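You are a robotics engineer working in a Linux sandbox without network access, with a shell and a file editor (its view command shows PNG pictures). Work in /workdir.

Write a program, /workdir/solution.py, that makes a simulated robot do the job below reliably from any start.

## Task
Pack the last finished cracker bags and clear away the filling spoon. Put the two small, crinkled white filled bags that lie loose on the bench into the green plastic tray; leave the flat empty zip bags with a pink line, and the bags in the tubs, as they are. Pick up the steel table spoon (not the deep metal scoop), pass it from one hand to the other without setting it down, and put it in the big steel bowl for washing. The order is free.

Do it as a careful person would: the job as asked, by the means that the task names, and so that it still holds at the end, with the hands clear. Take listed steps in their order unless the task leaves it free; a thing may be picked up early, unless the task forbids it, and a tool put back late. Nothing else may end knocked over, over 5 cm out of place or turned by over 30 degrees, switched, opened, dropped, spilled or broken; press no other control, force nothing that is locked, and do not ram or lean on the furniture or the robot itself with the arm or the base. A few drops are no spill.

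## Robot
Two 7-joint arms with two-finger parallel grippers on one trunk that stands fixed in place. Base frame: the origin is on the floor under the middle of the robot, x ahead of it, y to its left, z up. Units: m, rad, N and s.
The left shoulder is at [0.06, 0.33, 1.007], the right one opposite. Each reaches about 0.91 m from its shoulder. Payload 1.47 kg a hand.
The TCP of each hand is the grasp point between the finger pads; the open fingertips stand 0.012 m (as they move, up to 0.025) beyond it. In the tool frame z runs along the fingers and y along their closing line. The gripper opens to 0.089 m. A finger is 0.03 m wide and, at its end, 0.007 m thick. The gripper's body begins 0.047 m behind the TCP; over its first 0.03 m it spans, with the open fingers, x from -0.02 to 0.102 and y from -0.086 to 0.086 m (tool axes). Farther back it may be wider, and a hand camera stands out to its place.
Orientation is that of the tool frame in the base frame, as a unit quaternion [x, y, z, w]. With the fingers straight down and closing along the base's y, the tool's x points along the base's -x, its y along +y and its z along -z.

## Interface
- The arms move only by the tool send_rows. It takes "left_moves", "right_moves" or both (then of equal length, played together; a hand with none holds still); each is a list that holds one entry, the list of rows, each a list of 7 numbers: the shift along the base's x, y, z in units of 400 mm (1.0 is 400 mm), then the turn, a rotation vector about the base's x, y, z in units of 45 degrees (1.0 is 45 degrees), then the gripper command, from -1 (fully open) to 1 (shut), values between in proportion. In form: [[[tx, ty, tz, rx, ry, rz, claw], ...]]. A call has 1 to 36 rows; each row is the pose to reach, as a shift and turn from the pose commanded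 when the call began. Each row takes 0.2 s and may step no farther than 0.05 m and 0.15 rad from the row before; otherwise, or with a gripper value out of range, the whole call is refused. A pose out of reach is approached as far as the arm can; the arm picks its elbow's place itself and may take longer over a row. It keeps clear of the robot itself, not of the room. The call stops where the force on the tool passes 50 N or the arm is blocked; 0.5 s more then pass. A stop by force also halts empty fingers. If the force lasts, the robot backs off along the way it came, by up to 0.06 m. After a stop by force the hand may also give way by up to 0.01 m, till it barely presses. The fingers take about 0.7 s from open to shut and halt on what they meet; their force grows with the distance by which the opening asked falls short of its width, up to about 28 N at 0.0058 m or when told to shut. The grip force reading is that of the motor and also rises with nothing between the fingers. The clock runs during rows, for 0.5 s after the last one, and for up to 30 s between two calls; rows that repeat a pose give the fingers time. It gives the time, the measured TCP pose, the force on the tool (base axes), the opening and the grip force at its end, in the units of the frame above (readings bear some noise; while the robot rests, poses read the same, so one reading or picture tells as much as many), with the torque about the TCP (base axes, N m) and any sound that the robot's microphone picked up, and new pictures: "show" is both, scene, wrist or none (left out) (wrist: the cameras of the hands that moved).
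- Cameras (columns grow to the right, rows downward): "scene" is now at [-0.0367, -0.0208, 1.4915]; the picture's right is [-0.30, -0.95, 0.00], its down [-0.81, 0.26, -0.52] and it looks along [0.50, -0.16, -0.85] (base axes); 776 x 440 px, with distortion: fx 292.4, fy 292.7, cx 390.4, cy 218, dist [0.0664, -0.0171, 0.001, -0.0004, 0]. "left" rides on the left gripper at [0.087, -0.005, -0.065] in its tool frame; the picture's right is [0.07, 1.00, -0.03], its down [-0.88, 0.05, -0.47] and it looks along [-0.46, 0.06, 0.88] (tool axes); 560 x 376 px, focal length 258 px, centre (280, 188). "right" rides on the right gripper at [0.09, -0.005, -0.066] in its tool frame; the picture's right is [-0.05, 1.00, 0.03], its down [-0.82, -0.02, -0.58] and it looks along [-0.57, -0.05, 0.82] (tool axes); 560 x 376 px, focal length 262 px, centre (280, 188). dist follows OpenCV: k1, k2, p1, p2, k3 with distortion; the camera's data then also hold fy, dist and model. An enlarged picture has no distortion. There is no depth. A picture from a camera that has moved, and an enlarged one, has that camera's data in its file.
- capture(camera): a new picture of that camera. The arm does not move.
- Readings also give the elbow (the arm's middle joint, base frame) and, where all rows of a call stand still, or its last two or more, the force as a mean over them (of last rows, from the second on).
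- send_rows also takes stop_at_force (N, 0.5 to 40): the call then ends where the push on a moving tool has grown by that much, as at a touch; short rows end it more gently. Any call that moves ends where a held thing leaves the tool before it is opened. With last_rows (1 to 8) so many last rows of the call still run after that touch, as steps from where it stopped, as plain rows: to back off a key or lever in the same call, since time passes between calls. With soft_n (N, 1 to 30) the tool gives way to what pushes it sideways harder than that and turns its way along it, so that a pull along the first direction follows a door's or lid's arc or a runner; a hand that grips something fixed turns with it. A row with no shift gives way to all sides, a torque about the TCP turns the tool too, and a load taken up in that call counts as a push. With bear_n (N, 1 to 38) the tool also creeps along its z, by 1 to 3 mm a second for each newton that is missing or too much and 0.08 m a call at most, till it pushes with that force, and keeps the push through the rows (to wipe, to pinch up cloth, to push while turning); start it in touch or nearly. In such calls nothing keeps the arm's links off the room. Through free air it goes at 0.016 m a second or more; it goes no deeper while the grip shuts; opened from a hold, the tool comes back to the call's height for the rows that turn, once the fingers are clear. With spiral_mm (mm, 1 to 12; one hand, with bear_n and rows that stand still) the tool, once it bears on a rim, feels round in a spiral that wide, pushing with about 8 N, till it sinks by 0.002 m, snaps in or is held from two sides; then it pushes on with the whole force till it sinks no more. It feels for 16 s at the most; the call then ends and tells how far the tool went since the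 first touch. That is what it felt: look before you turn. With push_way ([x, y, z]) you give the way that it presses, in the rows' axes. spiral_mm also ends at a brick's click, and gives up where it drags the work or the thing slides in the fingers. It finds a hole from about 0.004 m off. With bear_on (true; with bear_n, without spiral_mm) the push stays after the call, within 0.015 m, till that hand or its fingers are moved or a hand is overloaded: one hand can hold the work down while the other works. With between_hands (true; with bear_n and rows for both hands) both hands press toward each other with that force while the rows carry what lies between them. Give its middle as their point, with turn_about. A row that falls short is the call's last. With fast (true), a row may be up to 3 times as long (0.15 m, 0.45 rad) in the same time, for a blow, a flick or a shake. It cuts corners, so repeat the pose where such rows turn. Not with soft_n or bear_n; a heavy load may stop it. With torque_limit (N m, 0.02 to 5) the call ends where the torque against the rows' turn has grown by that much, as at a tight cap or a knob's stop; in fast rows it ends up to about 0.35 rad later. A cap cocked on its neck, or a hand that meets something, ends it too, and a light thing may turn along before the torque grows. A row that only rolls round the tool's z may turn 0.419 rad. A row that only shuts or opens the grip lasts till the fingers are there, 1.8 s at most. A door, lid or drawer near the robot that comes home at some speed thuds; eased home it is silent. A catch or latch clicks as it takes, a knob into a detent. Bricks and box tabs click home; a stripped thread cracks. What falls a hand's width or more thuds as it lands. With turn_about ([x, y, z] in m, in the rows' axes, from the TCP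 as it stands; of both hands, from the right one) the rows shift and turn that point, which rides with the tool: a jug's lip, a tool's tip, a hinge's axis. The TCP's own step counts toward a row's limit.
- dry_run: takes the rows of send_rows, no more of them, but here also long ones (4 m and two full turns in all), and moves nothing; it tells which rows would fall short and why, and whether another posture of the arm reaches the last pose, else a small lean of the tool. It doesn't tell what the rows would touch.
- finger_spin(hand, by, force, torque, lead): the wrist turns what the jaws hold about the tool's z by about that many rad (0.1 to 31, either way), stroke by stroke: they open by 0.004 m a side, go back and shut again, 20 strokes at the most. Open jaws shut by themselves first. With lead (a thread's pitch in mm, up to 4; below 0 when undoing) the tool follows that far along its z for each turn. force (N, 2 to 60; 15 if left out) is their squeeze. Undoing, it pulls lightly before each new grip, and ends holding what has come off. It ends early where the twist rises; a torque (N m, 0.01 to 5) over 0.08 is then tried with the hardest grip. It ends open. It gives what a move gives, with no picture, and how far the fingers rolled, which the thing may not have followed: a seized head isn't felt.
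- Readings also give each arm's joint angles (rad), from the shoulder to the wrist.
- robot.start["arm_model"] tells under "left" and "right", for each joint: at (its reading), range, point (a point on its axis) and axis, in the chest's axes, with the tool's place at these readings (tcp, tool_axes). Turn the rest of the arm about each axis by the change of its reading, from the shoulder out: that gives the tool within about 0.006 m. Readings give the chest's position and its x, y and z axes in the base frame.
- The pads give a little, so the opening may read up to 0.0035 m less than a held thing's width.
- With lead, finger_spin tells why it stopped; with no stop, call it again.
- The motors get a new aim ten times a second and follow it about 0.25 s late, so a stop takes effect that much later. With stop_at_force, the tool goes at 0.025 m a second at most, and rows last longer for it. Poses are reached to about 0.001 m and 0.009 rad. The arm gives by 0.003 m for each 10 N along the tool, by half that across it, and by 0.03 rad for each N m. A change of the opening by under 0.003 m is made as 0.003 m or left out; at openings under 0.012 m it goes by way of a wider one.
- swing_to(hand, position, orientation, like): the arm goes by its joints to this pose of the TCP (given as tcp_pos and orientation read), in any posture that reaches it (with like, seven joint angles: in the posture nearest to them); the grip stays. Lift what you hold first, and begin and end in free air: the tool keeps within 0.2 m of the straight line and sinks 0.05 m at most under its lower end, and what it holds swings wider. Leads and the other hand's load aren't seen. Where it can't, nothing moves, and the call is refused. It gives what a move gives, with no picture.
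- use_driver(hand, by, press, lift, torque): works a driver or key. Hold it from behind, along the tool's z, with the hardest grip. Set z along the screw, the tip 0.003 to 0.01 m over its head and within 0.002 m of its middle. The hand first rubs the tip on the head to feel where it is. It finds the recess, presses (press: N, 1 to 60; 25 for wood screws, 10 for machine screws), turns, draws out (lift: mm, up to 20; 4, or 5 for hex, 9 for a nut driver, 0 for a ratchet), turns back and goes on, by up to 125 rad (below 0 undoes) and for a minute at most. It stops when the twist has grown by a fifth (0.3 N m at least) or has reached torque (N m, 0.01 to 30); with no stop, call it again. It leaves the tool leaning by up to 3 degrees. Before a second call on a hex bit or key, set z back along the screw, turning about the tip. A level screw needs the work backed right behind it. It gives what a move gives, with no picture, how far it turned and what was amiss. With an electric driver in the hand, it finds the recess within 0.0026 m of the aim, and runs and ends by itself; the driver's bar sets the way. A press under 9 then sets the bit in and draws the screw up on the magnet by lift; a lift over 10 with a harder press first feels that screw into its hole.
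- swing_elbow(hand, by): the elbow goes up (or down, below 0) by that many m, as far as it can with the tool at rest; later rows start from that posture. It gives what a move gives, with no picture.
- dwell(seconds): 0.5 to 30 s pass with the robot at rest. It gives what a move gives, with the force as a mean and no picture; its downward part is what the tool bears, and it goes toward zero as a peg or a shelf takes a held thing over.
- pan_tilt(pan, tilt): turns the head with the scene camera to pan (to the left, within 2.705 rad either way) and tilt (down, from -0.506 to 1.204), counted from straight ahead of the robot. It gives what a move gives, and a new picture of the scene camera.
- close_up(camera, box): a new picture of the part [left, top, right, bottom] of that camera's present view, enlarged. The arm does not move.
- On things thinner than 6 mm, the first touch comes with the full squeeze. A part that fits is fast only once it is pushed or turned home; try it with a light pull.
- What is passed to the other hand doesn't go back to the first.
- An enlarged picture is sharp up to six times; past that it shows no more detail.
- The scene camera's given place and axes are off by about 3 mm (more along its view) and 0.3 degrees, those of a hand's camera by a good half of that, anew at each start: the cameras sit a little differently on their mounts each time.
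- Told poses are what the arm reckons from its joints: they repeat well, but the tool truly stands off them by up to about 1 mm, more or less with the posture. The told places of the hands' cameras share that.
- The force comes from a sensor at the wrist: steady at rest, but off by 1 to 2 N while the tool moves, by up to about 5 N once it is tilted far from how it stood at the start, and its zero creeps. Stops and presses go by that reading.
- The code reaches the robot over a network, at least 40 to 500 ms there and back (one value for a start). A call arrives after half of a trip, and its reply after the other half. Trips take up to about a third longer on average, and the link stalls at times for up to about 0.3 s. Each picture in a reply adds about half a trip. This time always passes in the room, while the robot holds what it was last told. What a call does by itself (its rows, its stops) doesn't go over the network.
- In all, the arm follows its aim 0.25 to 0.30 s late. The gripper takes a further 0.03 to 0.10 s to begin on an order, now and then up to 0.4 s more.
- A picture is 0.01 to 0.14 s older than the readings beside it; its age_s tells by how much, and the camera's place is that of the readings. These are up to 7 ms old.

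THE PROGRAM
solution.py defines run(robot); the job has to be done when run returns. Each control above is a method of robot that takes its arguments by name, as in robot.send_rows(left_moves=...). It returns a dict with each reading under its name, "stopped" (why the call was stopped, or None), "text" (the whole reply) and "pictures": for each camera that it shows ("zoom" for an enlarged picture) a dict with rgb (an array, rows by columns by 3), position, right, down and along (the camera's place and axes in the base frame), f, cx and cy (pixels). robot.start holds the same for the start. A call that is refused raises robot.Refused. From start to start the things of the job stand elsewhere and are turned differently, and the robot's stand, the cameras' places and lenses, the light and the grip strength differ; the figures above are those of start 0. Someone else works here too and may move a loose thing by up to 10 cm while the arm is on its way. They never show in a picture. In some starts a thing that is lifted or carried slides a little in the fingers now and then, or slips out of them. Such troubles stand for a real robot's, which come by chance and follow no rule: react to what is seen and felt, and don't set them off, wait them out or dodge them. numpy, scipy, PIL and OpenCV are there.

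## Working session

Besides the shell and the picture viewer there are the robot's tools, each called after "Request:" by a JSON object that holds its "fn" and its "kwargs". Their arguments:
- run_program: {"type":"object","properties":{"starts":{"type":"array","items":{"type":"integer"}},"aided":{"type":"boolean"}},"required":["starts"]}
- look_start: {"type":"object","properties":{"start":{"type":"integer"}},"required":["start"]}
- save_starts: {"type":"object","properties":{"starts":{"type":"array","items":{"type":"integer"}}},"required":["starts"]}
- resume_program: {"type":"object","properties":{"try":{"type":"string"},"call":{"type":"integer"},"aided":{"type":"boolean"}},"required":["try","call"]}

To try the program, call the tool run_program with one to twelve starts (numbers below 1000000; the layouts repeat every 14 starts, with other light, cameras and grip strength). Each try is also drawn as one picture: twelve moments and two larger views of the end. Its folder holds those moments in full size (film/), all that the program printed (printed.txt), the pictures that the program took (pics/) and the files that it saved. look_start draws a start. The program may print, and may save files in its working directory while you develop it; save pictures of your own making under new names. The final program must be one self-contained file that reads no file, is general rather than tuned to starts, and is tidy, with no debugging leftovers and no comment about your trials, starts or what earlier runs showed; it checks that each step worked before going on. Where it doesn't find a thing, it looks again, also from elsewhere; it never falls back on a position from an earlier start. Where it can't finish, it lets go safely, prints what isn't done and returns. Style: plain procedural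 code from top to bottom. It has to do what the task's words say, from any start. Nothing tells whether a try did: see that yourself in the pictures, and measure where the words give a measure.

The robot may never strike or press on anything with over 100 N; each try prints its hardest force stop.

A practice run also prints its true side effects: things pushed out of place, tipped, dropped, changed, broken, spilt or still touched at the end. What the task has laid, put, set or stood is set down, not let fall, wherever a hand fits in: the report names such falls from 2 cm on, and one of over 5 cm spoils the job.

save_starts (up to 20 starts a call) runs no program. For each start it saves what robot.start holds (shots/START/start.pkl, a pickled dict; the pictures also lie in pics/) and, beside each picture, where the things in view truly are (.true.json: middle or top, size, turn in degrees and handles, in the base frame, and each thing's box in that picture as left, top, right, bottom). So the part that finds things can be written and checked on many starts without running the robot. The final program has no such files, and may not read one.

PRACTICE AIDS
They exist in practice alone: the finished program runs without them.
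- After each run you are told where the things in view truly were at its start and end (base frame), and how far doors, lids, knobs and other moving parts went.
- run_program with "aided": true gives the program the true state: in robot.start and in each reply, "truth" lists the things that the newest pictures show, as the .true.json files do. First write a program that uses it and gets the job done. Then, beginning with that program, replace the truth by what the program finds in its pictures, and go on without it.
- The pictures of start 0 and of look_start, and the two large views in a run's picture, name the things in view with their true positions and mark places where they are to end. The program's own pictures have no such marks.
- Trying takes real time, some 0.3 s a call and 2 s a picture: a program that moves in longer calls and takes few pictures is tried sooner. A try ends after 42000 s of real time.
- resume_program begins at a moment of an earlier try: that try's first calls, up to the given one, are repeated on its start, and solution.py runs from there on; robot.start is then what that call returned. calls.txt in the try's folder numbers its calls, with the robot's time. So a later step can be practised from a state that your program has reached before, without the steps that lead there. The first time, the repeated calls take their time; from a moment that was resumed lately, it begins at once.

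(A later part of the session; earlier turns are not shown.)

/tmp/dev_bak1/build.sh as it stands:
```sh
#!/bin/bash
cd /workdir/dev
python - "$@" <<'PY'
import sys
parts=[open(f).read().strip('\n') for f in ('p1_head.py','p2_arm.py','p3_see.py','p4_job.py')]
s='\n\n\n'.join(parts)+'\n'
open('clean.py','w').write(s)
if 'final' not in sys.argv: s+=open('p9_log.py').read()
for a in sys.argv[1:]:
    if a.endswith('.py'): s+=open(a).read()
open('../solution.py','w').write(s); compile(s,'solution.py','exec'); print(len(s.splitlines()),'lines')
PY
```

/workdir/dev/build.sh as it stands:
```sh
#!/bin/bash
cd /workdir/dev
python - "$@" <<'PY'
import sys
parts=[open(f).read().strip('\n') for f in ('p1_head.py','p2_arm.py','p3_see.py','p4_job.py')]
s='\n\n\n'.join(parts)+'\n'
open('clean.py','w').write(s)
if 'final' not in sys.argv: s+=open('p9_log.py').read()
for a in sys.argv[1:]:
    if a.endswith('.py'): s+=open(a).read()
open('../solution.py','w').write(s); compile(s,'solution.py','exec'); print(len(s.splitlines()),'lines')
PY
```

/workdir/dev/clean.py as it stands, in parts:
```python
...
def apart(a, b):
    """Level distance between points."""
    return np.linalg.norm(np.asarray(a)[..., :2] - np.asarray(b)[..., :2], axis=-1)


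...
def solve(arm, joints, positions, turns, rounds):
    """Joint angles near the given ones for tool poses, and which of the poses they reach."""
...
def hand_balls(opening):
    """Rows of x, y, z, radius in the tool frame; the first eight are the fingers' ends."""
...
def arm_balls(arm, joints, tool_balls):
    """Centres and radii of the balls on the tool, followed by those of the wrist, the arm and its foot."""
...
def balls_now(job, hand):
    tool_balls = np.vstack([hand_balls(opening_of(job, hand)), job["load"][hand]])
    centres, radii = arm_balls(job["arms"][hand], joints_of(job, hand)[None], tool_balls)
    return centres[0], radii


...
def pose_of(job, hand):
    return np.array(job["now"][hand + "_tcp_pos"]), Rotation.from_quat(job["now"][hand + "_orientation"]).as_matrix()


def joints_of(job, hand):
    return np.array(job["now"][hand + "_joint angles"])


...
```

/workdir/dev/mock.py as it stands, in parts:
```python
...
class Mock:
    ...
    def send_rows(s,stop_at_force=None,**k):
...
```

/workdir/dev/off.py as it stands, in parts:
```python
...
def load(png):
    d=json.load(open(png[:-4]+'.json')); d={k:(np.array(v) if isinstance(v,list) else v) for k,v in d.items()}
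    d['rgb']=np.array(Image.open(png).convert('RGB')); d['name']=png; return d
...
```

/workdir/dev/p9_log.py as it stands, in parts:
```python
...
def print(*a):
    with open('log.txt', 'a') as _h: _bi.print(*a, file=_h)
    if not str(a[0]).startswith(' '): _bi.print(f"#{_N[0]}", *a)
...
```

```bash
cd /workdir/dev && cat > t9.py <<'EOF'
import pickle, numpy as np, sys, glob
np.set_printoptions(precision=2, suppress=True, linewidth=200)
for run in sys.argv[1:]:
  print(run)
  last=None
  for f in sorted(glob.glob(f'/workdir/runs/{run}/v*.pkl')):
    d = pickle.load(open(f,'rb')); n=d['job']['now']
    s=f"R {np.array(n['right_joint angles'])} el {np.array(n['right_elbow'])} tcp {np.array(n['right_tcp_pos'])}"
    if s!=last: print(f.split('/')[-1], s)
    last=s
EOF
python t9.py 015_start66 015_start38 015_start52 015_start25 015_start39 015_start53; grep -n "swing_to" ../runs/015_start{66,38,52,25,39,53}/log.txt | cut -c1-330
```

```text
015_start66
v000_left.pkl R [ 0.88 -0.03  0.07  1.48  0.    1.7  -2.19] el [ 0.08 -0.3   1.3 ] tcp [0.32 0.04 1.18]
v004_left.pkl R [-0.19 -0.4  -0.32  1.95 -0.12  1.57  0.04] el [-0.01 -0.33  1.3 ] tcp [ 0.35 -0.54  1.13]
v089_left.pkl R [-0.27 -0.39 -0.26  1.95 -0.09  1.57  0.54] el [-0.01 -0.33  1.3 ] tcp [ 0.36 -0.54  1.13]
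v099_right.pkl R [ 1.12  0.63  0.32  0.9  -0.38  1.52 -2.12] el [ 0.14 -0.13  1.21] tcp [0.29 0.29 1.08]
v106_right.pkl R [ 0.62  1.62  2.1   1.32 -2.02  2.05 -1.73] el [ 0.27 -0.12  1.02] tcp [0.29 0.29 0.93]
v115_right.pkl R [ 0.68  1.81  2.58  1.38 -2.16  1.92  3.05] el [ 0.27 -0.12  0.98] tcp [0.3  0.33 1.03]
v117_right.pkl R [ 0.27  1.78  2.17  1.57 -1.34  0.92 -0.41] el [ 0.33 -0.21  0.97] tcp [0.27 0.33 1.15]
v120_left.pkl R [-1.54  1.46  2.56  1.79 -1.08  2.48  1.08] el [ 0.1  -0.62  1.08] tcp [ 0.35 -0.54  1.13]
v122_left.pkl R [-1.54  1.46  2.56  1.8  -1.08  2.48  1.08] el [ 0.1  -0.62  1.08] tcp [ 0.35 -0.54  1.13]
v124_left.pkl R [-1.54  1.46  2.56  1.79 -1.08  2.48  1.08] el [ 0.1  -0.62  1.08] tcp [ 0.35 -0.54  1.13]
v126_left.pkl R [-1.54  1.46  2.56  1.8  -1.08  2.47  1.08] el [ 0.1  -0.62  1.08] tcp [ 0.35 -0.54  1.13]
v128_left.pkl R [-1.54  1.46  2.56  1.79 -1.08  2.47  1.08] el [ 0.1  -0.62  1.08] tcp [ 0.35 -0.54  1.13]
v130_left.pkl R [-1.54  1.46  2.56  1.8  -1.08  2.47  1.08] el [ 0.1  -0.62  1.08] tcp [ 0.35 -0.54  1.13]
015_start38
v000_left.pkl R [ 0.53  0.18  0.2   1.49 -0.04  1.48 -2.42] el [ 0.14 -0.27  1.29] tcp [0.46 0.01 1.08]
v004_left.pkl R [-0.35 -0.39 -0.2   1.96 -0.07  1.57 -0.01] el [-0.   -0.32  1.3 ] tcp [ 0.35 -0.54  1.13]
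v104_left.pkl R [-0.6  -0.38 -0.01  1.96  0.    1.56  0.43] el [ 0.01 -0.3   1.3 ] tcp [ 0.35 -0.54  1.13]
v115_right.pkl R [ 1.22  0.39  0.04  1.26 -0.17  1.27 -2.55] el [ 0.11 -0.18  1.26] tcp [0.29 0.26 1.08]
v121_right.pkl R [ 1.18  0.4   0.09  1.25 -0.18  1.28 -2.54] el [ 0.12 -0.18  1.26] tcp [0.29 0.27 1.08]
015_start52
v000_left.pkl R [ 0.79  0.08  0.07  1.61 -0.01  1.45 -2.28] el [ 0.11 -0.27  1.29] tcp [0.39 0.05 1.08]
v004_left.pkl R [-0.21 -0.4  -0.3   1.95 -0.12  1.58  0.03] el [-0.01 -0.33  1.3 ] tcp [ 0.35 -0.54  1.13]
v037_left.pkl R [-0.21 -0.4  -0.3   1.95 -0.12  1.57  0.03] el [-0.01 -0.33  1.3 ] tcp [ 0.35 -0.54  1.13]
v039_left.pkl R [-0.21 -0.4  -0.3   1.95 -0.12  1.58  0.03] el [-0.01 -0.33  1.3 ] tcp [ 0.35 -0.54  1.13]
v085_left.pkl R [-0.29 -0.4  -0.24  1.96 -0.09  1.56  0.53] el [-0.01 -0.32  1.3 ] tcp [ 0.36 -0.54  1.13]
v095_right.pkl R [ 1.03  0.47  0.32  1.16 -0.28  1.35 -2.51] el [ 0.14 -0.17  1.25] tcp [0.3  0.27 1.08]
v100_right.pkl R [ 1.02  0.48  0.33  1.15 -0.28  1.36 -2.51] el [ 0.14 -0.17  1.24] tcp [0.3  0.27 1.08]
015_start25
v000_left.pkl R [ 0.81  0.16  0.09  1.4  -0.02  1.58 -2.24] el [ 0.13 -0.26  1.29] tcp [0.39 0.07 1.12]
v004_left.pkl R [-0.19 -0.4  -0.32  1.95 -0.12  1.58  0.04] el [-0.01 -0.33  1.3 ] tcp [ 0.35 -0.54  1.13]
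v088_left.pkl R [-0.23 -0.4  -0.29  1.96 -0.11  1.57  0.55] el [-0.01 -0.33  1.3 ] tcp [ 0.35 -0.54  1.13]
v098_right.pkl R [ 1.1   0.58  0.34  0.99 -0.43  1.45 -2.09] el [ 0.13 -0.14  1.23] tcp [0.29 0.29 1.08]
v104_right.pkl R [ 1.11  0.58  0.34  0.99 -0.42  1.45 -2.09] el [ 0.13 -0.14  1.23] tcp [0.29 0.29 1.08]
015_start39
v000_left.pkl R [ 0.89 -0.03  0.07  1.51  0.    1.66 -2.18] el [ 0.08 -0.29  1.3 ] tcp [0.32 0.04 1.16]
v004_left.pkl R [-0.18 -0.41 -0.33  1.96 -0.12  1.57  0.04] el [-0.01 -0.33  1.3 ] tcp [ 0.35 -0.54  1.13]
v022_left.pkl R [-0.18 -0.41 -0.32  1.96 -0.12  1.57  0.04] el [-0.01 -0.33  1.3 ] tcp [ 0.35 -0.54  1.13]
v030_left.pkl R [-0.18 -0.41 -0.33  1.96 -0.12  1.57  0.04] el [-0.01 -0.33  1.3 ] tcp [ 0.35 -0.54  1.13]
v036_left.pkl R [-0.18 -0.41 -0.32  1.96 -0.12  1.57  0.04] el [-0.01 -0.33  1.3 ] tcp [ 0.35 -0.54  1.13]
v038_left.pkl R [-0.18 -0.41 -0.33  1.96 -0.12  1.57  0.04] el [-0.01 -0.33  1.3 ] tcp [ 0.35 -0.54  1.13]
v042_left.pkl R [-0.18 -0.41 -0.32  1.96 -0.12  1.57  0.04] el [-0.01 -0.33  1.3 ] tcp [ 0.35 -0.54  1.13]
v055_left.pkl R [-0.18 -0.41 -0.33  1.96 -0.12  1.57  0.04] el [-0.01 -0.33  1.3 ] tcp [ 0.35 -0.54  1.13]
v059_left.pkl R [-0.18 -0.41 -0.32  1.96 -0.12  1.57  0.04] el [-0.01 -0.33  1.3 ] tcp [ 0.35 -0.54  1.13]
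v084_left.pkl R [-0.23 -0.4  -0.28  1.95 -0.11  1.57  0.56] el [-0.01 -0.33  1.3 ] tcp [ 0.35 -0.54  1.13]
v094_right.pkl R [ 1.11  0.64  0.34  0.88 -0.4   1.54 -2.12] el [ 0.14 -0.13  1.21] tcp [0.29 0.29 1.08]
v099_right.pkl R [ 1.11  0.63  0.33  0.9  -0.39  1.52 -2.12] el [ 0.14 -0.13  1.21] tcp [0.29 0.29 1.08]
015_start53
v000_left.pkl R [ 0.89 -0.03  0.07  1.47  0.    1.7  -2.18] el [ 0.08 -0.29  1.3 ] tcp [0.32 0.04 1.18]
v004_left.pkl R [-0.18 -0.4  -0.32  1.96 -0.13  1.57  0.04] el [-0.01 -0.33  1.3 ] tcp [ 0.35 -0.54  1.13]
v006_left.pkl R [-0.18 -0.41 -0.32  1.96 -0.13  1.57  0.04] el [-0.01 -0.33  1.3 ] tcp [ 0.35 -0.54  1.13]
v032_left.pkl R [-0.18 -0.4  -0.32  1.96 -0.13  1.57  0.04] el [-0.01 -0.33  1.3 ] tcp [ 0.35 -0.54  1.13]
v037_left.pkl R [-0.18 -0.41 -0.32  1.96 -0.13  1.57  0.04] el [-0.01 -0.33  1.3 ] tcp [ 0.35 -0.54  1.13]
v043_left.pkl R [-0.18 -0.4  -0.32  1.96 -0.13  1.57  0.04] el [-0.01 -0.33  1.3 ] tcp [ 0.35 -0.54  1.13]
v048_left.pkl R [-0.18 -0.41 -0.32  1.96 -0.13  1.57  0.04] el [-0.01 -0.33  1.3 ] tcp [ 0.35 -0.54  1.13]
v056_left.pkl R [-0.18 -0.4  -0.32  1.96 -0.13  1.57  0.04] el [-0.01 -0.33  1.3 ] tcp [ 0.35 -0.54  1.13]
v061_left.pkl R [-0.18 -0.41 -0.32  1.96 -0.13  1.57  0.04] el [-0.01 -0.33  1.3 ] tcp [ 0.35 -0.54  1.13]
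v067_left.pkl R [-0.18 -0.4  -0.32  1.96 -0.13  1.57  0.04] el [-0.01 -0.33  1.3 ] tcp [ 0.35 -0.54  1.13]
v071_left.pkl R [-0.18 -0.41 -0.32  1.96 -0.13  1.57  0.04] el [-0.01 -0.33  1.3 ] tcp [ 0.35 -0.54  1.13]
v075_left.pkl R [-0.18 -0.4  -0.32  1.96 -0.13  1.57  0.04] el [-0.01 -0.33  1.3 ] tcp [ 0.35 -0.54  1.13]
v082_left.pkl R [-0.18 -0.41 -0.32  1.96 -0.13  1.57  0.04] el [-0.01 -0.33  1.3 ] tcp [ 0.35 -0.54  1.13]
v088_left.pkl R [-0.18 -0.4  -0.32  1.96 -0.13  1.57  0.04] el [-0.01 -0.33  1.3 ] tcp [ 0.36 -0.54  1.13]
v091_left.pkl R [-0.18 -0.41 -0.32  1.96 -0.13  1.57  0.04] el [-0.01 -0.33  1.3 ] tcp [ 0.35 -0.54  1.13]
v093_left.pkl R [-0.18 -0.4  -0.32  1.96 -0.13  1.57  0.04] el [-0.01 -0.33  1.3 ] tcp [ 0.35 -0.54  1.13]
v098_left.pkl R [-0.18 -0.41 -0.32  1.96 -0.13  1.57  0.04] el [-0.01 -0.33  1.3 ] tcp [ 0.35 -0.54  1.13]
v113_left.pkl R [-0.23 -0.39 -0.29  1.95 -0.1   1.58  0.55] el [-0.01 -0.33  1.3 ] tcp [ 0.36 -0.54  1.13]
v122_right.pkl R [ 1.14  0.4   0.14  1.27 -0.22  1.24 -2.53] el [ 0.12 -0.18  1.26] tcp [0.3  0.27 1.08]
v127_right.pkl R [ 1.11  0.41  0.18  1.26 -0.23  1.25 -2.52] el [ 0.12 -0.18  1.26] tcp [0.3  0.27 1.08]
../runs/015_start66/log.txt:15:  #3 t=19.5 swing_to  [untwist<travel<look_from_above<overview<survey] left like [0.2, 0.0, -0.0, 1.7, -0.5, 1.4, 1.7] elbow 1.2981 -> 1.2979 tcp moved [0.0001, 0.0, -0.0005] q [-0.9, 0.1, 1.2, 1.7, -0.6, 1.5, 1.8] -> [0.1, 0.0, 0.1, 1.8, -0.5, 1.4, 1.7] dt 2.4
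../runs/015_start66/log.txt:34:  #8 t=56.8 swing_to  [untwist<travel<look_from_above<overview<search<pack_bag] left like [-0.7, -0.1, 0.0, 1.9, -0.3, 1.7, 2.4] elbow 1.3031 -> 1.3031 tcp moved [-0.0002, -0.0001, -0.0001] q [-0.1, -0.1, -0.6, 1.9, -0.4, 1.7, 2.5] -> [-0.7, -0.1, -0.0, 1.9, -0.3, 1.7, 2.4] dt 1.8
../runs/015_start66/log.txt:59:  #23 t=87.3 swing_to  [untwist<travel<look_from_above<relocate<place_bag<pack_bag] left like [0.2, 0.0, -0.0, 2.2, -0.7, 0.8, 1.7] elbow 1.3 -> 1.3001 tcp moved [-0.0004, 0.0001, -0.0001] q [-0.6, 0.0, 0.7, 2.2, -0.7, 0.8, 1.7] -> [-0.6, 0.0, 0.7, 2.2, -0.7, 0.8, 1.7] dt 1.9
../runs/015_start66/log.txt:66:  #26 t=95.0 swing_to  [untwist<travel<place_bag<pack_bag] left like [-0.0, 0.2, 0.0, 2.1, -0.0, 0.8, 2.4] elbow 1.276 -> 1.2799 tcp moved [0.0004, 0.0001, 0.0] q [-0.6, 0.3, 0.6, 2.1, -0.2, 0.8, 2.6] -> [-0.0, 0.2, -0.0, 2.1, 0.0, 0.8, 2.4] dt 1.8
../runs/015_start66/log.txt:85:  #38 t=121.9 swing_to  [untwist<travel<aim<pick_bag<pack_bag] left like [-1.1, -0.3, -0.0, 2.5, 0.0, 0.9, 2.1] elbow 1.299 -> 1.3032 tcp moved [-0.0002, -0.0001, -0.0001] q [-0.5, -0.3, -0.6, 2.5, -0.2, 0.9, 2.3] -> [-1.1, -0.3, -0.0, 2.5, 0.0, 0.9, 2.1] dt 1.7
../runs/015_start66/log.txt:121:  #58 t=168.3 swing_to  [untwist<travel<look_from_above<relocate<count_packed<pack_ba] left like [0.2, 0.2, -0.0, 1.5, -0.5, 1.6, 2.0] elbow 1.276 -> 1.2779 tcp moved [0.0002, -0.0001, -0.0003] q [-0.2, 0.3, 0.5, 1.5, -0.6, 1.6, 2.1] -> [0.3, 0.2, -0.0, 1.5, -0.5, 1.6, 2.0] dt 1.6
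../runs/015_start66/log.txt:127:  #61 t=177.1 swing_to  [untwist<travel<look_from_above<overview<search<clear_spoon] left like [-1.0, 0.3, -0.0, 1.5, -0.4, 1.7, 2.1] elbow 1.2648 -> 1.2698 tcp moved [0.0, -0.0001, 0.0004] q [-0.5, 0.4, -0.7, 1.5, -0.2, 1.6, 2.0] -> [-1.0, 0.3, -0.1, 1.5, -0.4, 1.7, 2.1] dt 1.7
../runs/015_start66/log.txt:151:  #76 t=211.5 swing_to  [untwist<travel<hand_over<clear_spoon] left like [-0.3, -0.3, -0.0, 2.7, 0.3, 0.8, 1.4] elbow 1.294 -> 1.3011 tcp moved [0.0, 0.0002, -0.0002] q [-0.9, -0.4, 0.6, 2.6, 0.5, 0.9, 1.2] -> [-0.3, -0.3, -0.0, 2.7, 0.3, 0.8, 1.4] dt 1.7
../runs/015_start66/log.txt:278:  #136 t=405.2 swing_to  [untwist<travel<park<rest] left like [-0.6, -0.4, -0.0, 2.0, 0.0, 1.6, -0.1] elbow 1.237 -> 1.299 tcp moved [-0.0003, 0.0003, -0.0004] q [-2.0, -0.8, 0.8, 1.9, 0.6, 1.8, -0.7] -> [-0.6, -0.4, 0.0, 2.0, 0.0, 1.6, -0.1] dt 2.6
../runs/015_start38/log.txt:15:  #3 t=20.3 swing_to  [untwist<travel<look_from_above<overview<survey] left like [0.2, 0.0, -0.0, 1.8, -0.5, 1.4, 1.7] elbow 1.297 -> 1.2981 tcp moved [0.0, -0.0006, -0.0001] q [-0.8, 0.1, 1.0, 1.8, -0.6, 1.4, 1.8] -> [0.1, 0.0, 0.1, 1.8, -0.5, 1.4, 1.7] dt 2.3
../runs/015_start38/log.txt:37:  #10 t=60.7 swing_to  [untwist<travel<look_from_above<overview<search<pack_bag] left like [-0.8, 0.4, -0.0, 1.3, -0.4, 1.8, 2.3] elbow 1.245 -> 1.254 tcp moved [-0.0002, 0.0001, -0.0007] q [-0.2, 0.5, -0.8, 1.3, -0.1, 1.8, 2.1] -> [-0.7, 0.4, -0.1, 1.3, -0.3, 1.8, 2.3] dt 2.8
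../runs/015_start38/log.txt:183:  #94 t=249.1 swing_to  [untwist<travel<hand_over<clear_spoon] right like [1.1, 0.8, 0.0, 1.1, 0.1, 0.9, 2.6] elbow 1.151 -> 1.1699 tcp moved [0.0001, 0.0001, 0.0] q [0.7, 0.9, 0.7, 1.1, -0.5, 1.0, 2.9] -> [1.1, 0.8, 0.0, 1.1, 0.1, 0.9, 2.6] dt 2.7
../runs/015_start38/log.txt:193:  #101 t=270.4 swing_to  [untwist<travel<park<bring_bowl_and_lay_in<clear_spoon] right like [-0.6, -0.4, -0.0, 2.0, 0.0, 1.6, 0.4] elbow 1.256 -> 1.2979 tcp moved [0.0001, 0.0001, -0.0002] q [0.6, -0.7, -0.8, 1.9, -0.5, 1.7, 0.9] -> [-0.6, -0.4, -0.0, 2.0, 0.0, 1.6, 0.4] dt 2.6
../runs/015_start38/log.txt:218:  #114 t=320.1 swing_to  [untwist<travel<lay_in_bowl<bring_bowl_and_lay_in<clear_spoon] right like [1.3, 0.4, -0.0, 1.3, -0.1, 1.3, -2.6] elbow 1.253 -> 1.2569 tcp moved [0.0001, 0.0, -0.0002] q [0.9, 0.4, 0.5, 1.2, -0.4, 1.3, -2.4] -> [1.2, 0.4, 0.0, 1.3, -0.2, 1.3, -2.6] dt 1.8
../runs/015_start38/log.txt:239:  #123 t=349.2 swing_to  [untwist<travel<park<bring_bowl_and_lay_in<clear_spoon] right like [-0.6, -0.4, -0.0, 2.0, -0.0, 1.6, -0.1] elbow 1.2889 -> 1.2989 tcp moved [0.0, 0.0003, -0.0002] q [0.1, -0.5, -0.5, 1.9, -0.2, 1.6, 0.2] -> [-0.6, -0.4, 0.0, 2.0, 0.0, 1.6, -0.1] dt 2.0
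../runs/015_start52/log.txt:15:  #3 t=18.7 swing_to  [untwist<travel<look_from_above<overview<survey] left like [0.2, -0.0, -0.0, 1.8, -0.5, 1.4, 1.7] elbow 1.3 -> 1.2999 tcp moved [0.0004, -0.0001, -0.0003] q [-1.0, -0.0, 1.2, 1.8, -0.5, 1.4, 1.7] -> [-1.0, -0.0, 1.2, 1.8, -0.5, 1.4, 1.7] dt 2.3
../runs/015_start52/log.txt:57:  #22 t=75.3 swing_to  [untwist<travel<look_from_above<relocate<place_bag<pack_bag] left like [0.2, 0.2, -0.0, 2.0, -0.6, 1.0, 1.9] elbow 1.2851 -> 1.2893 tcp moved [0.0, 0.0009, 0.0001] q [-0.6, 0.2, 0.8, 2.0, -0.8, 1.1, 2.0] -> [0.2, 0.2, -0.0, 2.0, -0.6, 1.0, 1.9] dt 1.8
../runs/015_start52/log.txt:82:  #36 t=105.7 swing_to  [untwist<travel<aim<pick_bag<pack_bag] left like [-1.1, -0.3, -0.0, 2.5, 0.0, 0.9, 2.1] elbow 1.297 -> 1.303 tcp moved [0.0007, -0.0001, 0.0001] q [-0.4, -0.3, -0.7, 2.5, -0.3, 0.9, 2.3] -> [-1.1, -0.3, -0.0, 2.5, 0.0, 0.9, 2.1] dt 1.6
../runs/015_start52/log.txt:102:  #48 t=125.2 swing_to  [untwist<travel<look_from_above<relocate<place_bag<pack_bag] left like [0.2, 0.0, -0.0, 2.2, -0.7, 0.8, 1.6] elbow 1.2992 -> 1.2992 tcp moved [-0.0001, 0.0, 0.0001] q [-0.5, 0.0, 0.6, 2.2, -0.7, 0.8, 1.6] -> [-0.5, 0.0, 0.6, 2.2, -0.7, 0.8, 1.6] dt 1.6
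../runs/015_start52/log.txt:146:  #73 t=184.4 swing_to  [untwist<travel<hand_over<clear_spoon] left like [-0.2, -0.4, -0.0, 2.7, -0.0, 0.9, 1.7] elbow 1.2828 -> 1.2988 tcp moved [-0.0003, 0.0001, -0.0004] q [-1.0, -0.5, 0.8, 2.6, 0.4, 0.9, 1.4] -> [-0.2, -0.4, 0.0, 2.7, 0.0, 0.9, 1.7] dt 1.6
../runs/015_start52/log.txt:163:  #84 t=217.2 swing_to  [untwist<travel<look_from_above<relocate<pick_bowl<bring_bowl] left like [-1.0, 0.5, -0.0, 1.4, -0.2, 0.8, 0.5] elbow 1.2268 -> 1.2341 tcp moved [0.0002, -0.0001, 0.0001] q [-0.6, 0.6, -0.5, 1.4, 0.2, 0.7, 0.3] -> [-1.0, 0.5, -0.1, 1.4, -0.2, 0.8, 0.5] dt 2.2
../runs/015_start25/log.txt:16:  #3 t=18.1 swing_to  [untwist<travel<look_from_above<overview<survey] left like [0.4, 0.5, -0.0, 1.2, -0.5, 1.4, 1.5] elbow 1.226 -> 1.2419 tcp moved [0.0001, -0.0005, -0.0002] q [-0.2, 0.6, 0.9, 1.1, -1.0, 1.6, 1.6] -> [0.4, 0.5, -0.0, 1.2, -0.5, 1.4, 1.5] dt 1.9
../runs/015_start25/log.txt:38:  #11 t=58.5 swing_to  [untwist<travel<aim<pick_bag<pack_bag] left like [-0.6, 0.1, 0.0, 2.2, 0.0, 0.9, 0.2] elbow 1.2969 -> 1.2969 tcp moved [0.0, -0.0003, 0.0001] q [-0.1, 0.1, -0.5, 2.2, 0.0, 0.9, 0.1] -> [-0.5, 0.1, -0.0, 2.2, 0.0, 0.9, 0.2] dt 1.4
../runs/015_start25/log.txt:59:  #23 t=78.7 swing_to  [untwist<travel<look_from_above<relocate<place_bag<pack_bag] left like [0.3, 0.3, -0.1, 1.9, -0.5, 0.5, 1.0] elbow 1.2601 -> 1.2652 tcp moved [0.0, -0.0003, -0.0005] q [-0.2, 0.4, 0.5, 1.8, -0.8, 0.6, 1.2] -> [0.3, 0.3, -0.1, 1.9, -0.5, 0.5, 1.0] dt 1.6
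../runs/015_start25/log.txt:125:  #58 t=155.7 swing_to  [untwist<travel<look_from_above<overview<search<clear_spoon] left like [-1.0, 0.5, 0.1, 1.2, 0.4, 1.1, -1.1] elbow 1.22 -> 1.2311 tcp moved [-0.0005, 0.0002, 0.0001] q [-0.5, 0.6, -0.7, 1.2, 0.9, 1.2, -1.2] -> [-1.0, 0.5, 0.0, 1.2, 0.4, 1.1, -1.1] dt 2.5
../runs/015_start25/log.txt:156:  #77 t=193.5 swing_to  [untwist<travel<hand_over<clear_spoon] left like [-0.2, -0.1, 0.0, 2.6, -0.0, 0.6, 1.8] elbow 1.299 -> 1.304 tcp moved [-0.0004, -0.0001, -0.0003] q [-1.1, -0.2, 1.0, 2.6, 0.3, 0.7, 1.5] -> [-0.2, -0.1, 0.0, 2.6, 0.0, 0.6, 1.8] dt 2.0
../runs/015_start39/log.txt:16:  #3 t=18.6 swing_to  [untwist<travel<look_from_above<overview<survey] left like [0.4, 0.4, -0.0, 1.3, -0.5, 1.2, 1.2] elbow 1.2401 -> 1.2539 tcp moved [0.0003, -0.0003, 0.0005] q [-0.2, 0.5, 0.9, 1.3, -0.9, 1.4, 1.4] -> [0.4, 0.4, -0.0, 1.3, -0.5, 1.2, 1.2] dt 1.8
../runs/015_start39/log.txt:82:  #35 t=108.6 swing_to  [untwist<travel<aim<pick_bag<pack_bag] left like [-0.3, 0.0, 0.0, 2.2, 0.0, 0.9, -2.7] elbow 1.2981 -> 1.299 tcp moved [0.0004, -0.0003, 0.0005] q [0.5, 0.0, -0.8, 2.2, 0.0, 0.9, -2.7] -> [-0.3, 0.0, -0.0, 2.2, 0.0, 0.9, -2.7] dt 1.8
../runs/015_start39/log.txt:149:  #73 t=180.3 swing_to  [untwist<travel<hand_over<clear_spoon] left like [-0.2, -0.1, -0.0, 2.6, 0.0, 0.6, 1.8] elbow 1.3029 -> 1.3038 tcp moved [-0.0001, -0.0002, -0.0002] q [-0.7, -0.1, 0.6, 2.6, 0.1, 0.6, 1.7] -> [-0.2, -0.1, 0.0, 2.6, 0.0, 0.6, 1.8] dt 1.5
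../runs/015_start53/log.txt:16:  #3 t=20.0 swing_to  [untwist<travel<look_from_above<overview<survey] left like [0.4, 0.3, -0.0, 1.5, -0.5, 1.2, 1.2] elbow 1.259 -> 1.2737 tcp moved [-0.0005, 0.0002, -0.0001] q [-0.4, 0.4, 1.0, 1.4, -0.9, 1.4, 1.4] -> [0.4, 0.3, -0.0, 1.5, -0.5, 1.2, 1.2] dt 2.4
../runs/015_start53/log.txt:38:  #11 t=61.8 swing_to  [untwist<travel<aim<pick_bag<pack_bag] left like [-0.6, 0.1, 0.0, 2.2, 0.0, 0.9, 0.2] elbow 1.297 -> 1.296 tcp moved [0.0001, 0.0005, -0.0001] q [0.0, 0.1, -0.6, 2.2, 0.1, 0.9, 0.1] -> [-0.5, 0.1, -0.1, 2.2, 0.0, 0.9, 0.2] dt 1.9
../runs/015_start53/log.txt:58:  #23 t=85.8 swing_to  [untwist<travel<look_from_above<relocate<place_bag<pack_bag] left like [0.4, 0.3, -0.1, 1.9, -0.5, 0.5, 1.0] elbow 1.2681 -> 1.271 tcp moved [0.0003, 0.0004, 0.0005] q [-0.1, 0.3, 0.4, 1.9, -0.8, 0.6, 1.2] -> [0.4, 0.3, -0.1, 1.9, -0.5, 0.5, 1.0] dt 1.8
../runs/015_start53/log.txt:124:  #58 t=170.3 swing_to  [untwist<travel<look_from_above<overview<search<clear_spoon] left like [-1.0, 0.6, 0.1, 1.1, 0.5, 1.4, -1.4] elbow 1.2071 -> 1.215 tcp moved [0.0004, -0.0002, 0.0009] q [-0.7, 0.7, -0.6, 1.0, 0.9, 1.5, -1.6] -> [-1.0, 0.6, 0.1, 1.1, 0.5, 1.4, -1.4] dt 2.0
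../runs/015_start53/log.txt:136:  #66 t=190.4 swing_to  [untwist<travel<aim<pick_spoon<clear_spoon] left like [-0.7, -0.3, -0.0, 2.8, -0.0, 0.6, 0.1] elbow 1.3011 -> 1.3041 tcp moved [-0.0005, 0.0, 0.0002] q [-1.2, -0.3, 0.5, 2.8, 0.2, 0.6, -0.1] -> [-0.7, -0.3, -0.0, 2.8, 0.0, 0.6, 0.1] dt 1.8
../runs/015_start53/log.txt:143:  #70 t=199.7 swing_to  [untwist<travel<look_from_above<overview<search<clear_spoon] left like [-1.2, -0.7, -0.0, 2.5, 0.5, 1.4, -1.7] elbow 1.2231 -> 1.262 tcp moved [-0.0002, -0.0001, -0.0003] q [-0.4, -0.9, -0.6, 2.5, 0.0, 1.2, -1.2] -> [-1.1, -0.7, -0.1, 2.5, 0.5, 1.4, -1.6] dt 2.0
../runs/015_start53/log.txt:148:  #74 t=208.7 swing_to  [untwist<travel<aim<pick_spoon<clear_spoon] left like [-0.9, -0.4, -0.0, 2.6, -0.0, 0.9, -0.1] elbow 1.294 -> 1.3001 tcp moved [0.0001, 0.0004, 0.0] q [-1.5, -0.4, 0.5, 2.6, 0.3, 0.9, -0.3] -> [-0.9, -0.4, -0.0, 2.6, -0.0, 0.9, -0.1] dt 1.8
../runs/015_start53/log.txt:192:  #102 t=266.3 swing_to  [untwist<travel<hand_over<clear_spoon] left like [-0.1, 0.0, 0.0, 2.5, 0.0, 0.7, 1.8] elbow 1.299 -> 1.299 tcp moved [-0.0003, 0.0005, 0.0001] q [-0.6, 0.0, 0.5, 2.5, -0.0, 0.7, 1.9] -> [-0.6, 0.0, 0.5, 2.5, -0.0, 0.7, 1.9] dt 1.8
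```

View /workdir/runs/015_start66/film.png

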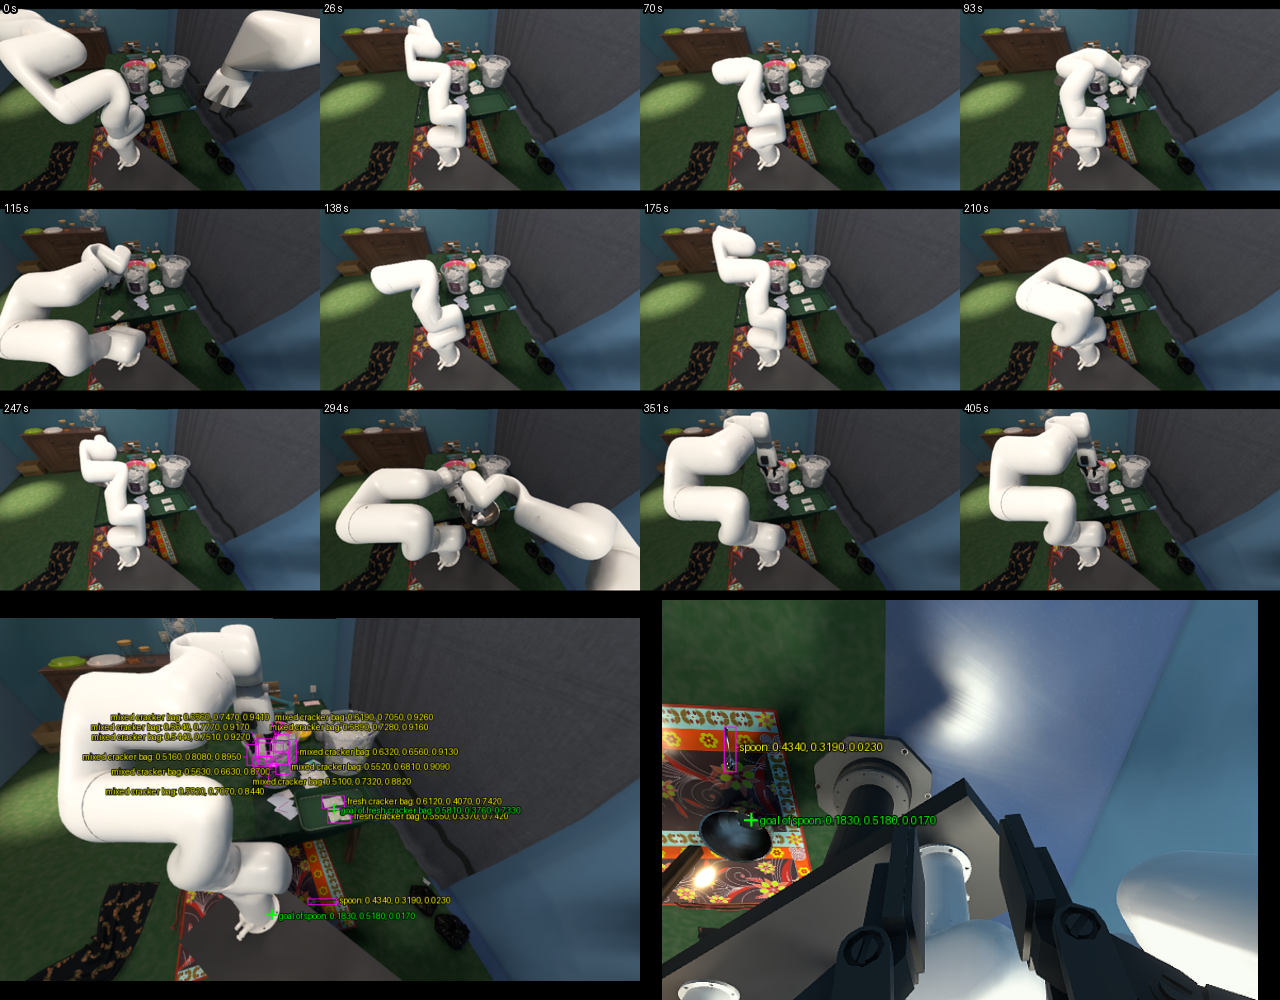

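```bash
cd /workdir/dev && cat > x_dry.py <<'EOF'


def run(robot):
    print('keys', list(robot.start))
    def dry(label, rows, hand='right'):
        r = robot.dry_run(**{hand + '_moves': [rows]})
        print(label, {k: v for k, v in r.items() if k not in ('pictures',)})
    dry('down', [[0, 0, -0.005 * i / 0.4, 0, 0, 0, 1] for i in range(1, 25)])
    dry('toward', [[0, 0.005 * i / 0.4, 0, 0, 0, 0, 1] for i in range(1, 15)])
    dry('back', [[-0.005 * i / 0.4, 0, 0, 0, 0, 0, 1] for i in range(1, 15)])
    dry('fwd', [[0.005 * i / 0.4, 0, 0, 0, 0, 0, 1] for i in range(1, 5)])
    r = robot.send_rows(right_moves=[[[0, 0, -0.003 * i / 0.4, 0, 0, 0, 1] for i in range(1, 30)]], stop_at_force=2.5)
    print('text', r['text'])
EOF
./build.sh x_dry.py
cat > t9.py <<'EOF'
import pickle, numpy as np, sys, glob
np.set_printoptions(precision=3, suppress=True, linewidth=200)
import clean as C
for f in sys.argv[1:]:
    d = pickle.load(open('/workdir/runs/'+f,'rb')); job=d['job']
    print(f, C.pose_of(job,'left')[0], C.pose_of(job,'right')[0], job['now']['left_joint angles'])
    p,t=C.pose_of(job,'right'); arm=job['arms']['right']; j=C.joints_of(job,'right')[None]
    lc,lr=C.balls_now(job,'left')
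    for dz in (0,0.04,0.08,0.12,0.16):
        j,_=C.solve(arm,j,(p-dz*C.UP)[None],t[None],10)
        rc,rr=C.arm_balls(arm,j,C.hand_balls(0.011)); rc=rc[0]
        g=np.linalg.norm(rc[:,None]-lc,axis=2)-rr[:,None]-lr
        o=np.dstack(np.unravel_index(np.argsort(g.ravel())[:4],g.shape))[0]
        print(' ',dz,[(int(a),int(b),round(float(g[a,b]),3)) for a,b in o], 'col', (C.apart(rc,job['arms']['left']['shoulder'])-rr).min().round(3))
EOF
python t9.py 015_start66/v099_right.pkl 015_start38/v115_right.pkl 015_start52/v095_right.pkl 015_start25/v098_right.pkl 015_start39/v094_right.pkl 015_start53/v122_right.pkl
```

```text
1415 lines
015_start66/v099_right.pkl [0.316 0.418 0.925] [0.287 0.288 1.081] [-0.646, -0.534, -0.009, 2.676, 0.426, 1.22, -0.583]
  0 [(17, 28, 0.042), (21, 35, 0.043), (13, 27, 0.044), (15, 27, 0.045)] col 0.128
  0.04 [(21, 35, 0.036), (17, 27, 0.048), (17, 28, 0.048), (24, 29, 0.048)] col 0.128
  0.08 [(21, 35, 0.037), (24, 28, 0.039), (24, 29, 0.041), (20, 28, 0.049)] col 0.128
  0.12 [(24, 28, 0.036), (21, 36, 0.043), (24, 29, 0.044), (21, 35, 0.049)] col 0.128
  0.16 [(24, 28, 0.044), (21, 36, 0.048), (24, 27, 0.052), (21, 37, 0.056)] col 0.128
015_start38/v115_right.pkl [0.345 0.421 0.926] [0.292 0.264 1.084] [-0.901, -0.367, 0.293, 2.512, 0.48, 1.302, -0.848]
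  0 [(17, 29, 0.047), (26, 32, 0.053), (24, 32, 0.053), (15, 29, 0.054)] col 0.156
  0.04 [(24, 30, 0.049), (24, 32, 0.054), (24, 29, 0.054), (26, 32, 0.056)] col 0.156
  0.08 [(24, 30, 0.05), (24, 29, 0.05), (24, 33, 0.051), (25, 33, 0.056)] col 0.156
  0.12 [(24, 33, 0.053), (24, 34, 0.054), (24, 29, 0.055), (24, 30, 0.059)] col 0.156
  0.16 [(24, 34, 0.049), (25, 34, 0.059), (24, 33, 0.062), (24, 35, 0.063)] col 0.156
015_start52/v095_right.pkl [0.344 0.421 0.925] [0.296 0.27  1.082] [-1.08, -0.393, 0.461, 2.512, 0.534, 1.328, -0.902]
  0 [(17, 29, 0.034), (17, 28, 0.041), (15, 28, 0.042), (15, 29, 0.042)] col 0.161
  0.04 [(24, 30, 0.037), (24, 29, 0.041), (20, 29, 0.044), (26, 32, 0.045)] col 0.161
  0.08 [(24, 29, 0.035), (24, 30, 0.037), (24, 33, 0.048), (20, 29, 0.048)] col 0.161
  0.12 [(24, 29, 0.04), (24, 30, 0.047), (24, 33, 0.049), (24, 28, 0.053)] col 0.161
  0.16 [(24, 34, 0.049), (24, 29, 0.054), (25, 34, 0.057), (24, 33, 0.058)] col 0.161
015_start25/v098_right.pkl [0.346 0.423 0.927] [0.287 0.289 1.082] [-0.496, -0.353, -0.079, 2.519, 0.363, 1.241, -0.738]
  0 [(17, 28, 0.036), (21, 35, 0.036), (17, 29, 0.04), (15, 28, 0.04)] col 0.121
  0.04 [(21, 35, 0.03), (24, 29, 0.033), (24, 30, 0.036), (20, 29, 0.041)] col 0.121
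  0.08 [(24, 29, 0.028), (21, 35, 0.034), (24, 30, 0.038), (24, 28, 0.041)] col 0.121
  0.12 [(24, 29, 0.035), (24, 34, 0.039), (24, 28, 0.042), (21, 36, 0.042)] col 0.121
  0.16 [(24, 34, 0.035), (24, 35, 0.039), (20, 35, 0.047), (25, 34, 0.047)] col 0.121
015_start39/v094_right.pkl [0.346 0.421 0.926] [0.285 0.288 1.082] [-0.492, -0.356, -0.079, 2.527, 0.368, 1.236, -0.742]
  0 [(17, 28, 0.034), (15, 28, 0.038), (21, 35, 0.038), (17, 29, 0.04)] col 0.128
  0.04 [(21, 35, 0.031), (24, 29, 0.035), (20, 29, 0.042), (17, 28, 0.042)] col 0.128
  0.08 [(24, 29, 0.029), (21, 35, 0.033), (24, 28, 0.038), (24, 30, 0.043)] col 0.128
  0.12 [(24, 29, 0.034), (24, 28, 0.037), (21, 36, 0.043), (21, 35, 0.045)] col 0.128
  0.16 [(24, 34, 0.045), (24, 28, 0.047), (21, 36, 0.047), (24, 35, 0.049)] col 0.128
015_start53/v122_right.pkl [0.347 0.423 0.925] [0.297 0.268 1.082] [-0.78, -0.344, 0.188, 2.506, 0.438, 1.278, -0.824]
  0 [(17, 29, 0.055), (17, 28, 0.06), (15, 28, 0.061), (13, 28, 0.062)] col 0.158
  0.04 [(24, 30, 0.059), (24, 29, 0.062), (24, 33, 0.064), (24, 32, 0.065)] col 0.158
  0.08 [(24, 29, 0.059), (24, 33, 0.059), (24, 30, 0.06), (25, 33, 0.067)] col 0.158
  0.12 [(24, 34, 0.06), (24, 33, 0.062), (24, 29, 0.064), (17, 35, 0.069)] col 0.158
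  0.16 [(24, 34, 0.056), (24, 35, 0.066), (25, 34, 0.068), (20, 35, 0.072)] col 0.158
```

Request:
{"fn": "resume_program", "kwargs": {"try": "015_start66", "call": 100, "aided": true}}

```text
start 66: the program ran to its end; ended at 299 s after 5 calls; force stops 0; side effects: mixing bowl was pushed out of place; spoon is still touched; mixing bowl is still touched; picture: runs/016_start66/film.png
truly, at the start (base frame, m): fresh cracker bag middle [0.228, 0.648, 0.739], turned 93.0 degrees; green tray top [0.581, 0.376, 0.733], turned -41.0 degrees; fresh cracker bag middle [0.368, 0.693, 0.739], turned 72.0 degrees; spoon middle [0.178, 0.83, 0.738], turned 47.0 degrees
truly, at the end (base frame, m): fresh cracker bag middle [0.612, 0.407, 0.742]; fresh cracker bag middle [0.555, 0.337, 0.742]; spoon middle [0.329, 0.307, 0.936], turned 23.0 degrees; mixing bowl top [0.339, 0.316, 0.83], turned -130.0 degrees; steel mixing bowl middle [0.344, 0.31, 0.888], turned -130.0 degrees; empty zip bag middle [0.444, 0.546, 0.73], its own corners [[0.41, 0.501, 0.73], [0.472, 0.496, 0.73], [0.479, 0.588, 0.731], [0.417, 0.593, 0.729]], 100% lying open; hanging edge of the table cloth middle [0.428, 0.395, 0.672], its own corners [[0.262, 0.537, 0.51], [0.604, 0.243, 0.684], [0.605, 0.243, 0.709], [0.252, 0.548, 0.709]], 37% lying open; empty zip bag middle [0.449, 0.563, 0.731], its own corners [[0.424, 0.512, 0.731], [0.486, 0.519, 0.731], [0.474, 0.611, 0.731], [0.413, 0.603, 0.729]], 100% lying open; empty zip bag middle [0.46, 0.578, 0.732], its own corners [[0.515, 0.563, 0.732], [0.497, 0.622, 0.732], [0.409, 0.595, 0.73], [0.427, 0.536, 0.732]], 100% lying open; empty zip bag middle [0.477, 0.605, 0.731], its own corners [[0.438, 0.563, 0.73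], [0.499, 0.552, 0.73], [0.515, 0.643, 0.732], [0.454, 0.654, 0.731]], 100% lying open; empty zip bag middle [0.468, 0.62, 0.733], its own corners [[0.505, 0.663, 0.732], [0.443, 0.671, 0.732], [0.431, 0.58, 0.732], [0.492, 0.572, 0.733]], 100% lying open; empty zip bag middle [0.467, 0.627, 0.73], its own corners [[0.5, 0.673, 0.731], [0.438, 0.677, 0.73], [0.434, 0.585, 0.729], [0.495, 0.581, 0.729]], 100% lying open; green tray middle [0.581, 0.376, 0.752], turned -41.0 degrees; empty zip bag middle [0.508, 0.632, 0.73], its own corners [[0.538, 0.583, 0.73], [0.564, 0.64, 0.731], [0.48, 0.678, 0.729], [0.454, 0.622, 0.729]], 100% lying open; mixed cracker bag middle [0.563, 0.663, 0.87], turned 157.0 degrees; mixed cracker bag middle [0.552, 0.681, 0.909], turned 20.0 degrees
en': 1.0}, {'name': 'empty zip bag', 'centre': [0.477, 0.605, 0.731], 'corners': [[0.515, 0.643, 0.732], [0.454, 0.654, 0.731], [0.438, 0.563, 0.73], [0.499, 0.552, 0.73]], 'top_z': 0.732, 'own_corners': [[0.438, 0.563, 0.73], [0.499, 0.552, 0.73], [0.515, 0.643, 0.732], [0.454, 0.654, 0.731]], 'lies_open': 1.0}, {'name': 'empty zip bag', 'centre': [0.468, 0.62, 0.733], 'corners': [[0.505, 0.663, 0.732], [0.443, 0.671, 0.732], [0.431, 0.58, 0.732], [0.492, 0.572, 0.733]], 'top_z': 0.734, 'own_corners': [[0.505, 0.663, 0.732], [0.443, 0.671, 0.732], [0.431, 0.58, 0.732], [0.492, 0.572, 0.733]], 'lies_open': 1.0}, {'name': 'empty zip bag', 'centre': [0.467, 0.627, 0.73], 'corners': [[0.5, 0.673, 0.731], [0.438, 0.677, 0.73], [0.434, 0.585, 0.729], [0.495, 0.581, 0.729]], 'top_z': 0.731, 'own_corners': [[0.5, 0.673, 0.731], [0.438, 0.677, 0.73], [0.434, 0.585, 0.729], [0.495, 0.581, 0.729]], 'lies_open': 1.0}, {'name': 'green tray', 'centre': [0.581, 0.376, 0.752], 'size': [0.35, 0.25, 0.045], 'yaw':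 -41.0, 'tilt': 0, 'foot_top_z': [0.729, 0.774]}, {'name': 'empty zip bag', 'centre': [0.508, 0.632, 0.73], 'corners': [[0.564, 0.64, 0.731], [0.48, 0.678, 0.729], [0.454, 0.622, 0.729], [0.538, 0.583, 0.73]], 'top_z': 0.731, 'own_corners': [[0.538, 0.583, 0.73], [0.564, 0.64, 0.731], [0.48, 0.678, 0.729], [0.454, 0.622, 0.729]], 'lies_open': 1.0}, {'name': 'mixed cracker bag', 'centre': [0.563, 0.663, 0.87], 'size': [0.062, 0.092, 0.02], 'yaw': 157.0, 'tilt': 95, 'foot_top_z': [0.822, 0.917]}]}
#0 text time: 299.2
left_tcp_pos: [0.3158, 0.4183, 0.925]
left_orientation: [0.967, 0.127, 0.024, 0.218]
left_contact_force: [-0.7, -0.6, -3.2]
left_ft_torque: [0.45, 0.01, 0.06]
left_width: 0.0193
left_grasp_force: 25.0
left_joint angles: [-0.646, -0.534, -0.009, 2.676, 0.426, 1.22, -0.583]
left_elbow: [-0.0242, 0.2679, 1.2858]
right_tcp_pos: [0.2862, 0.2899, 0.9576]
right_orientation: [-0.173, 0.978, 0.019, 0.112]
right_contact_force: [-0.2, 0.1, -0.2]
right_ft_torque: [-0.03, 0.0, -0.01]
right_width: 0.0112
right_grasp_force: 28.7
right_joint angles: [1.047, 0.586, 0.332, 1.328, -0.405, 1.148, -2.032]
right_elbow: [0.147, -0.1451, 1.2229]
right hand out of reach, approached as far as the arm can: row 16 (row 16: the arm would meet the other arm; short by 0.004 m and 0.0 rad)
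right joints allow a turn about the tool's z of: [0.0, -1.047]
chest position: [0.0001, 0.0001, 1.007]
chest axes: [[1.0, 0.0, 0.0], [0.0, 1.0, 0.0], [0.0, 0.0, 1.0]]
head pan, tilt: [0.635, 0.819]
```

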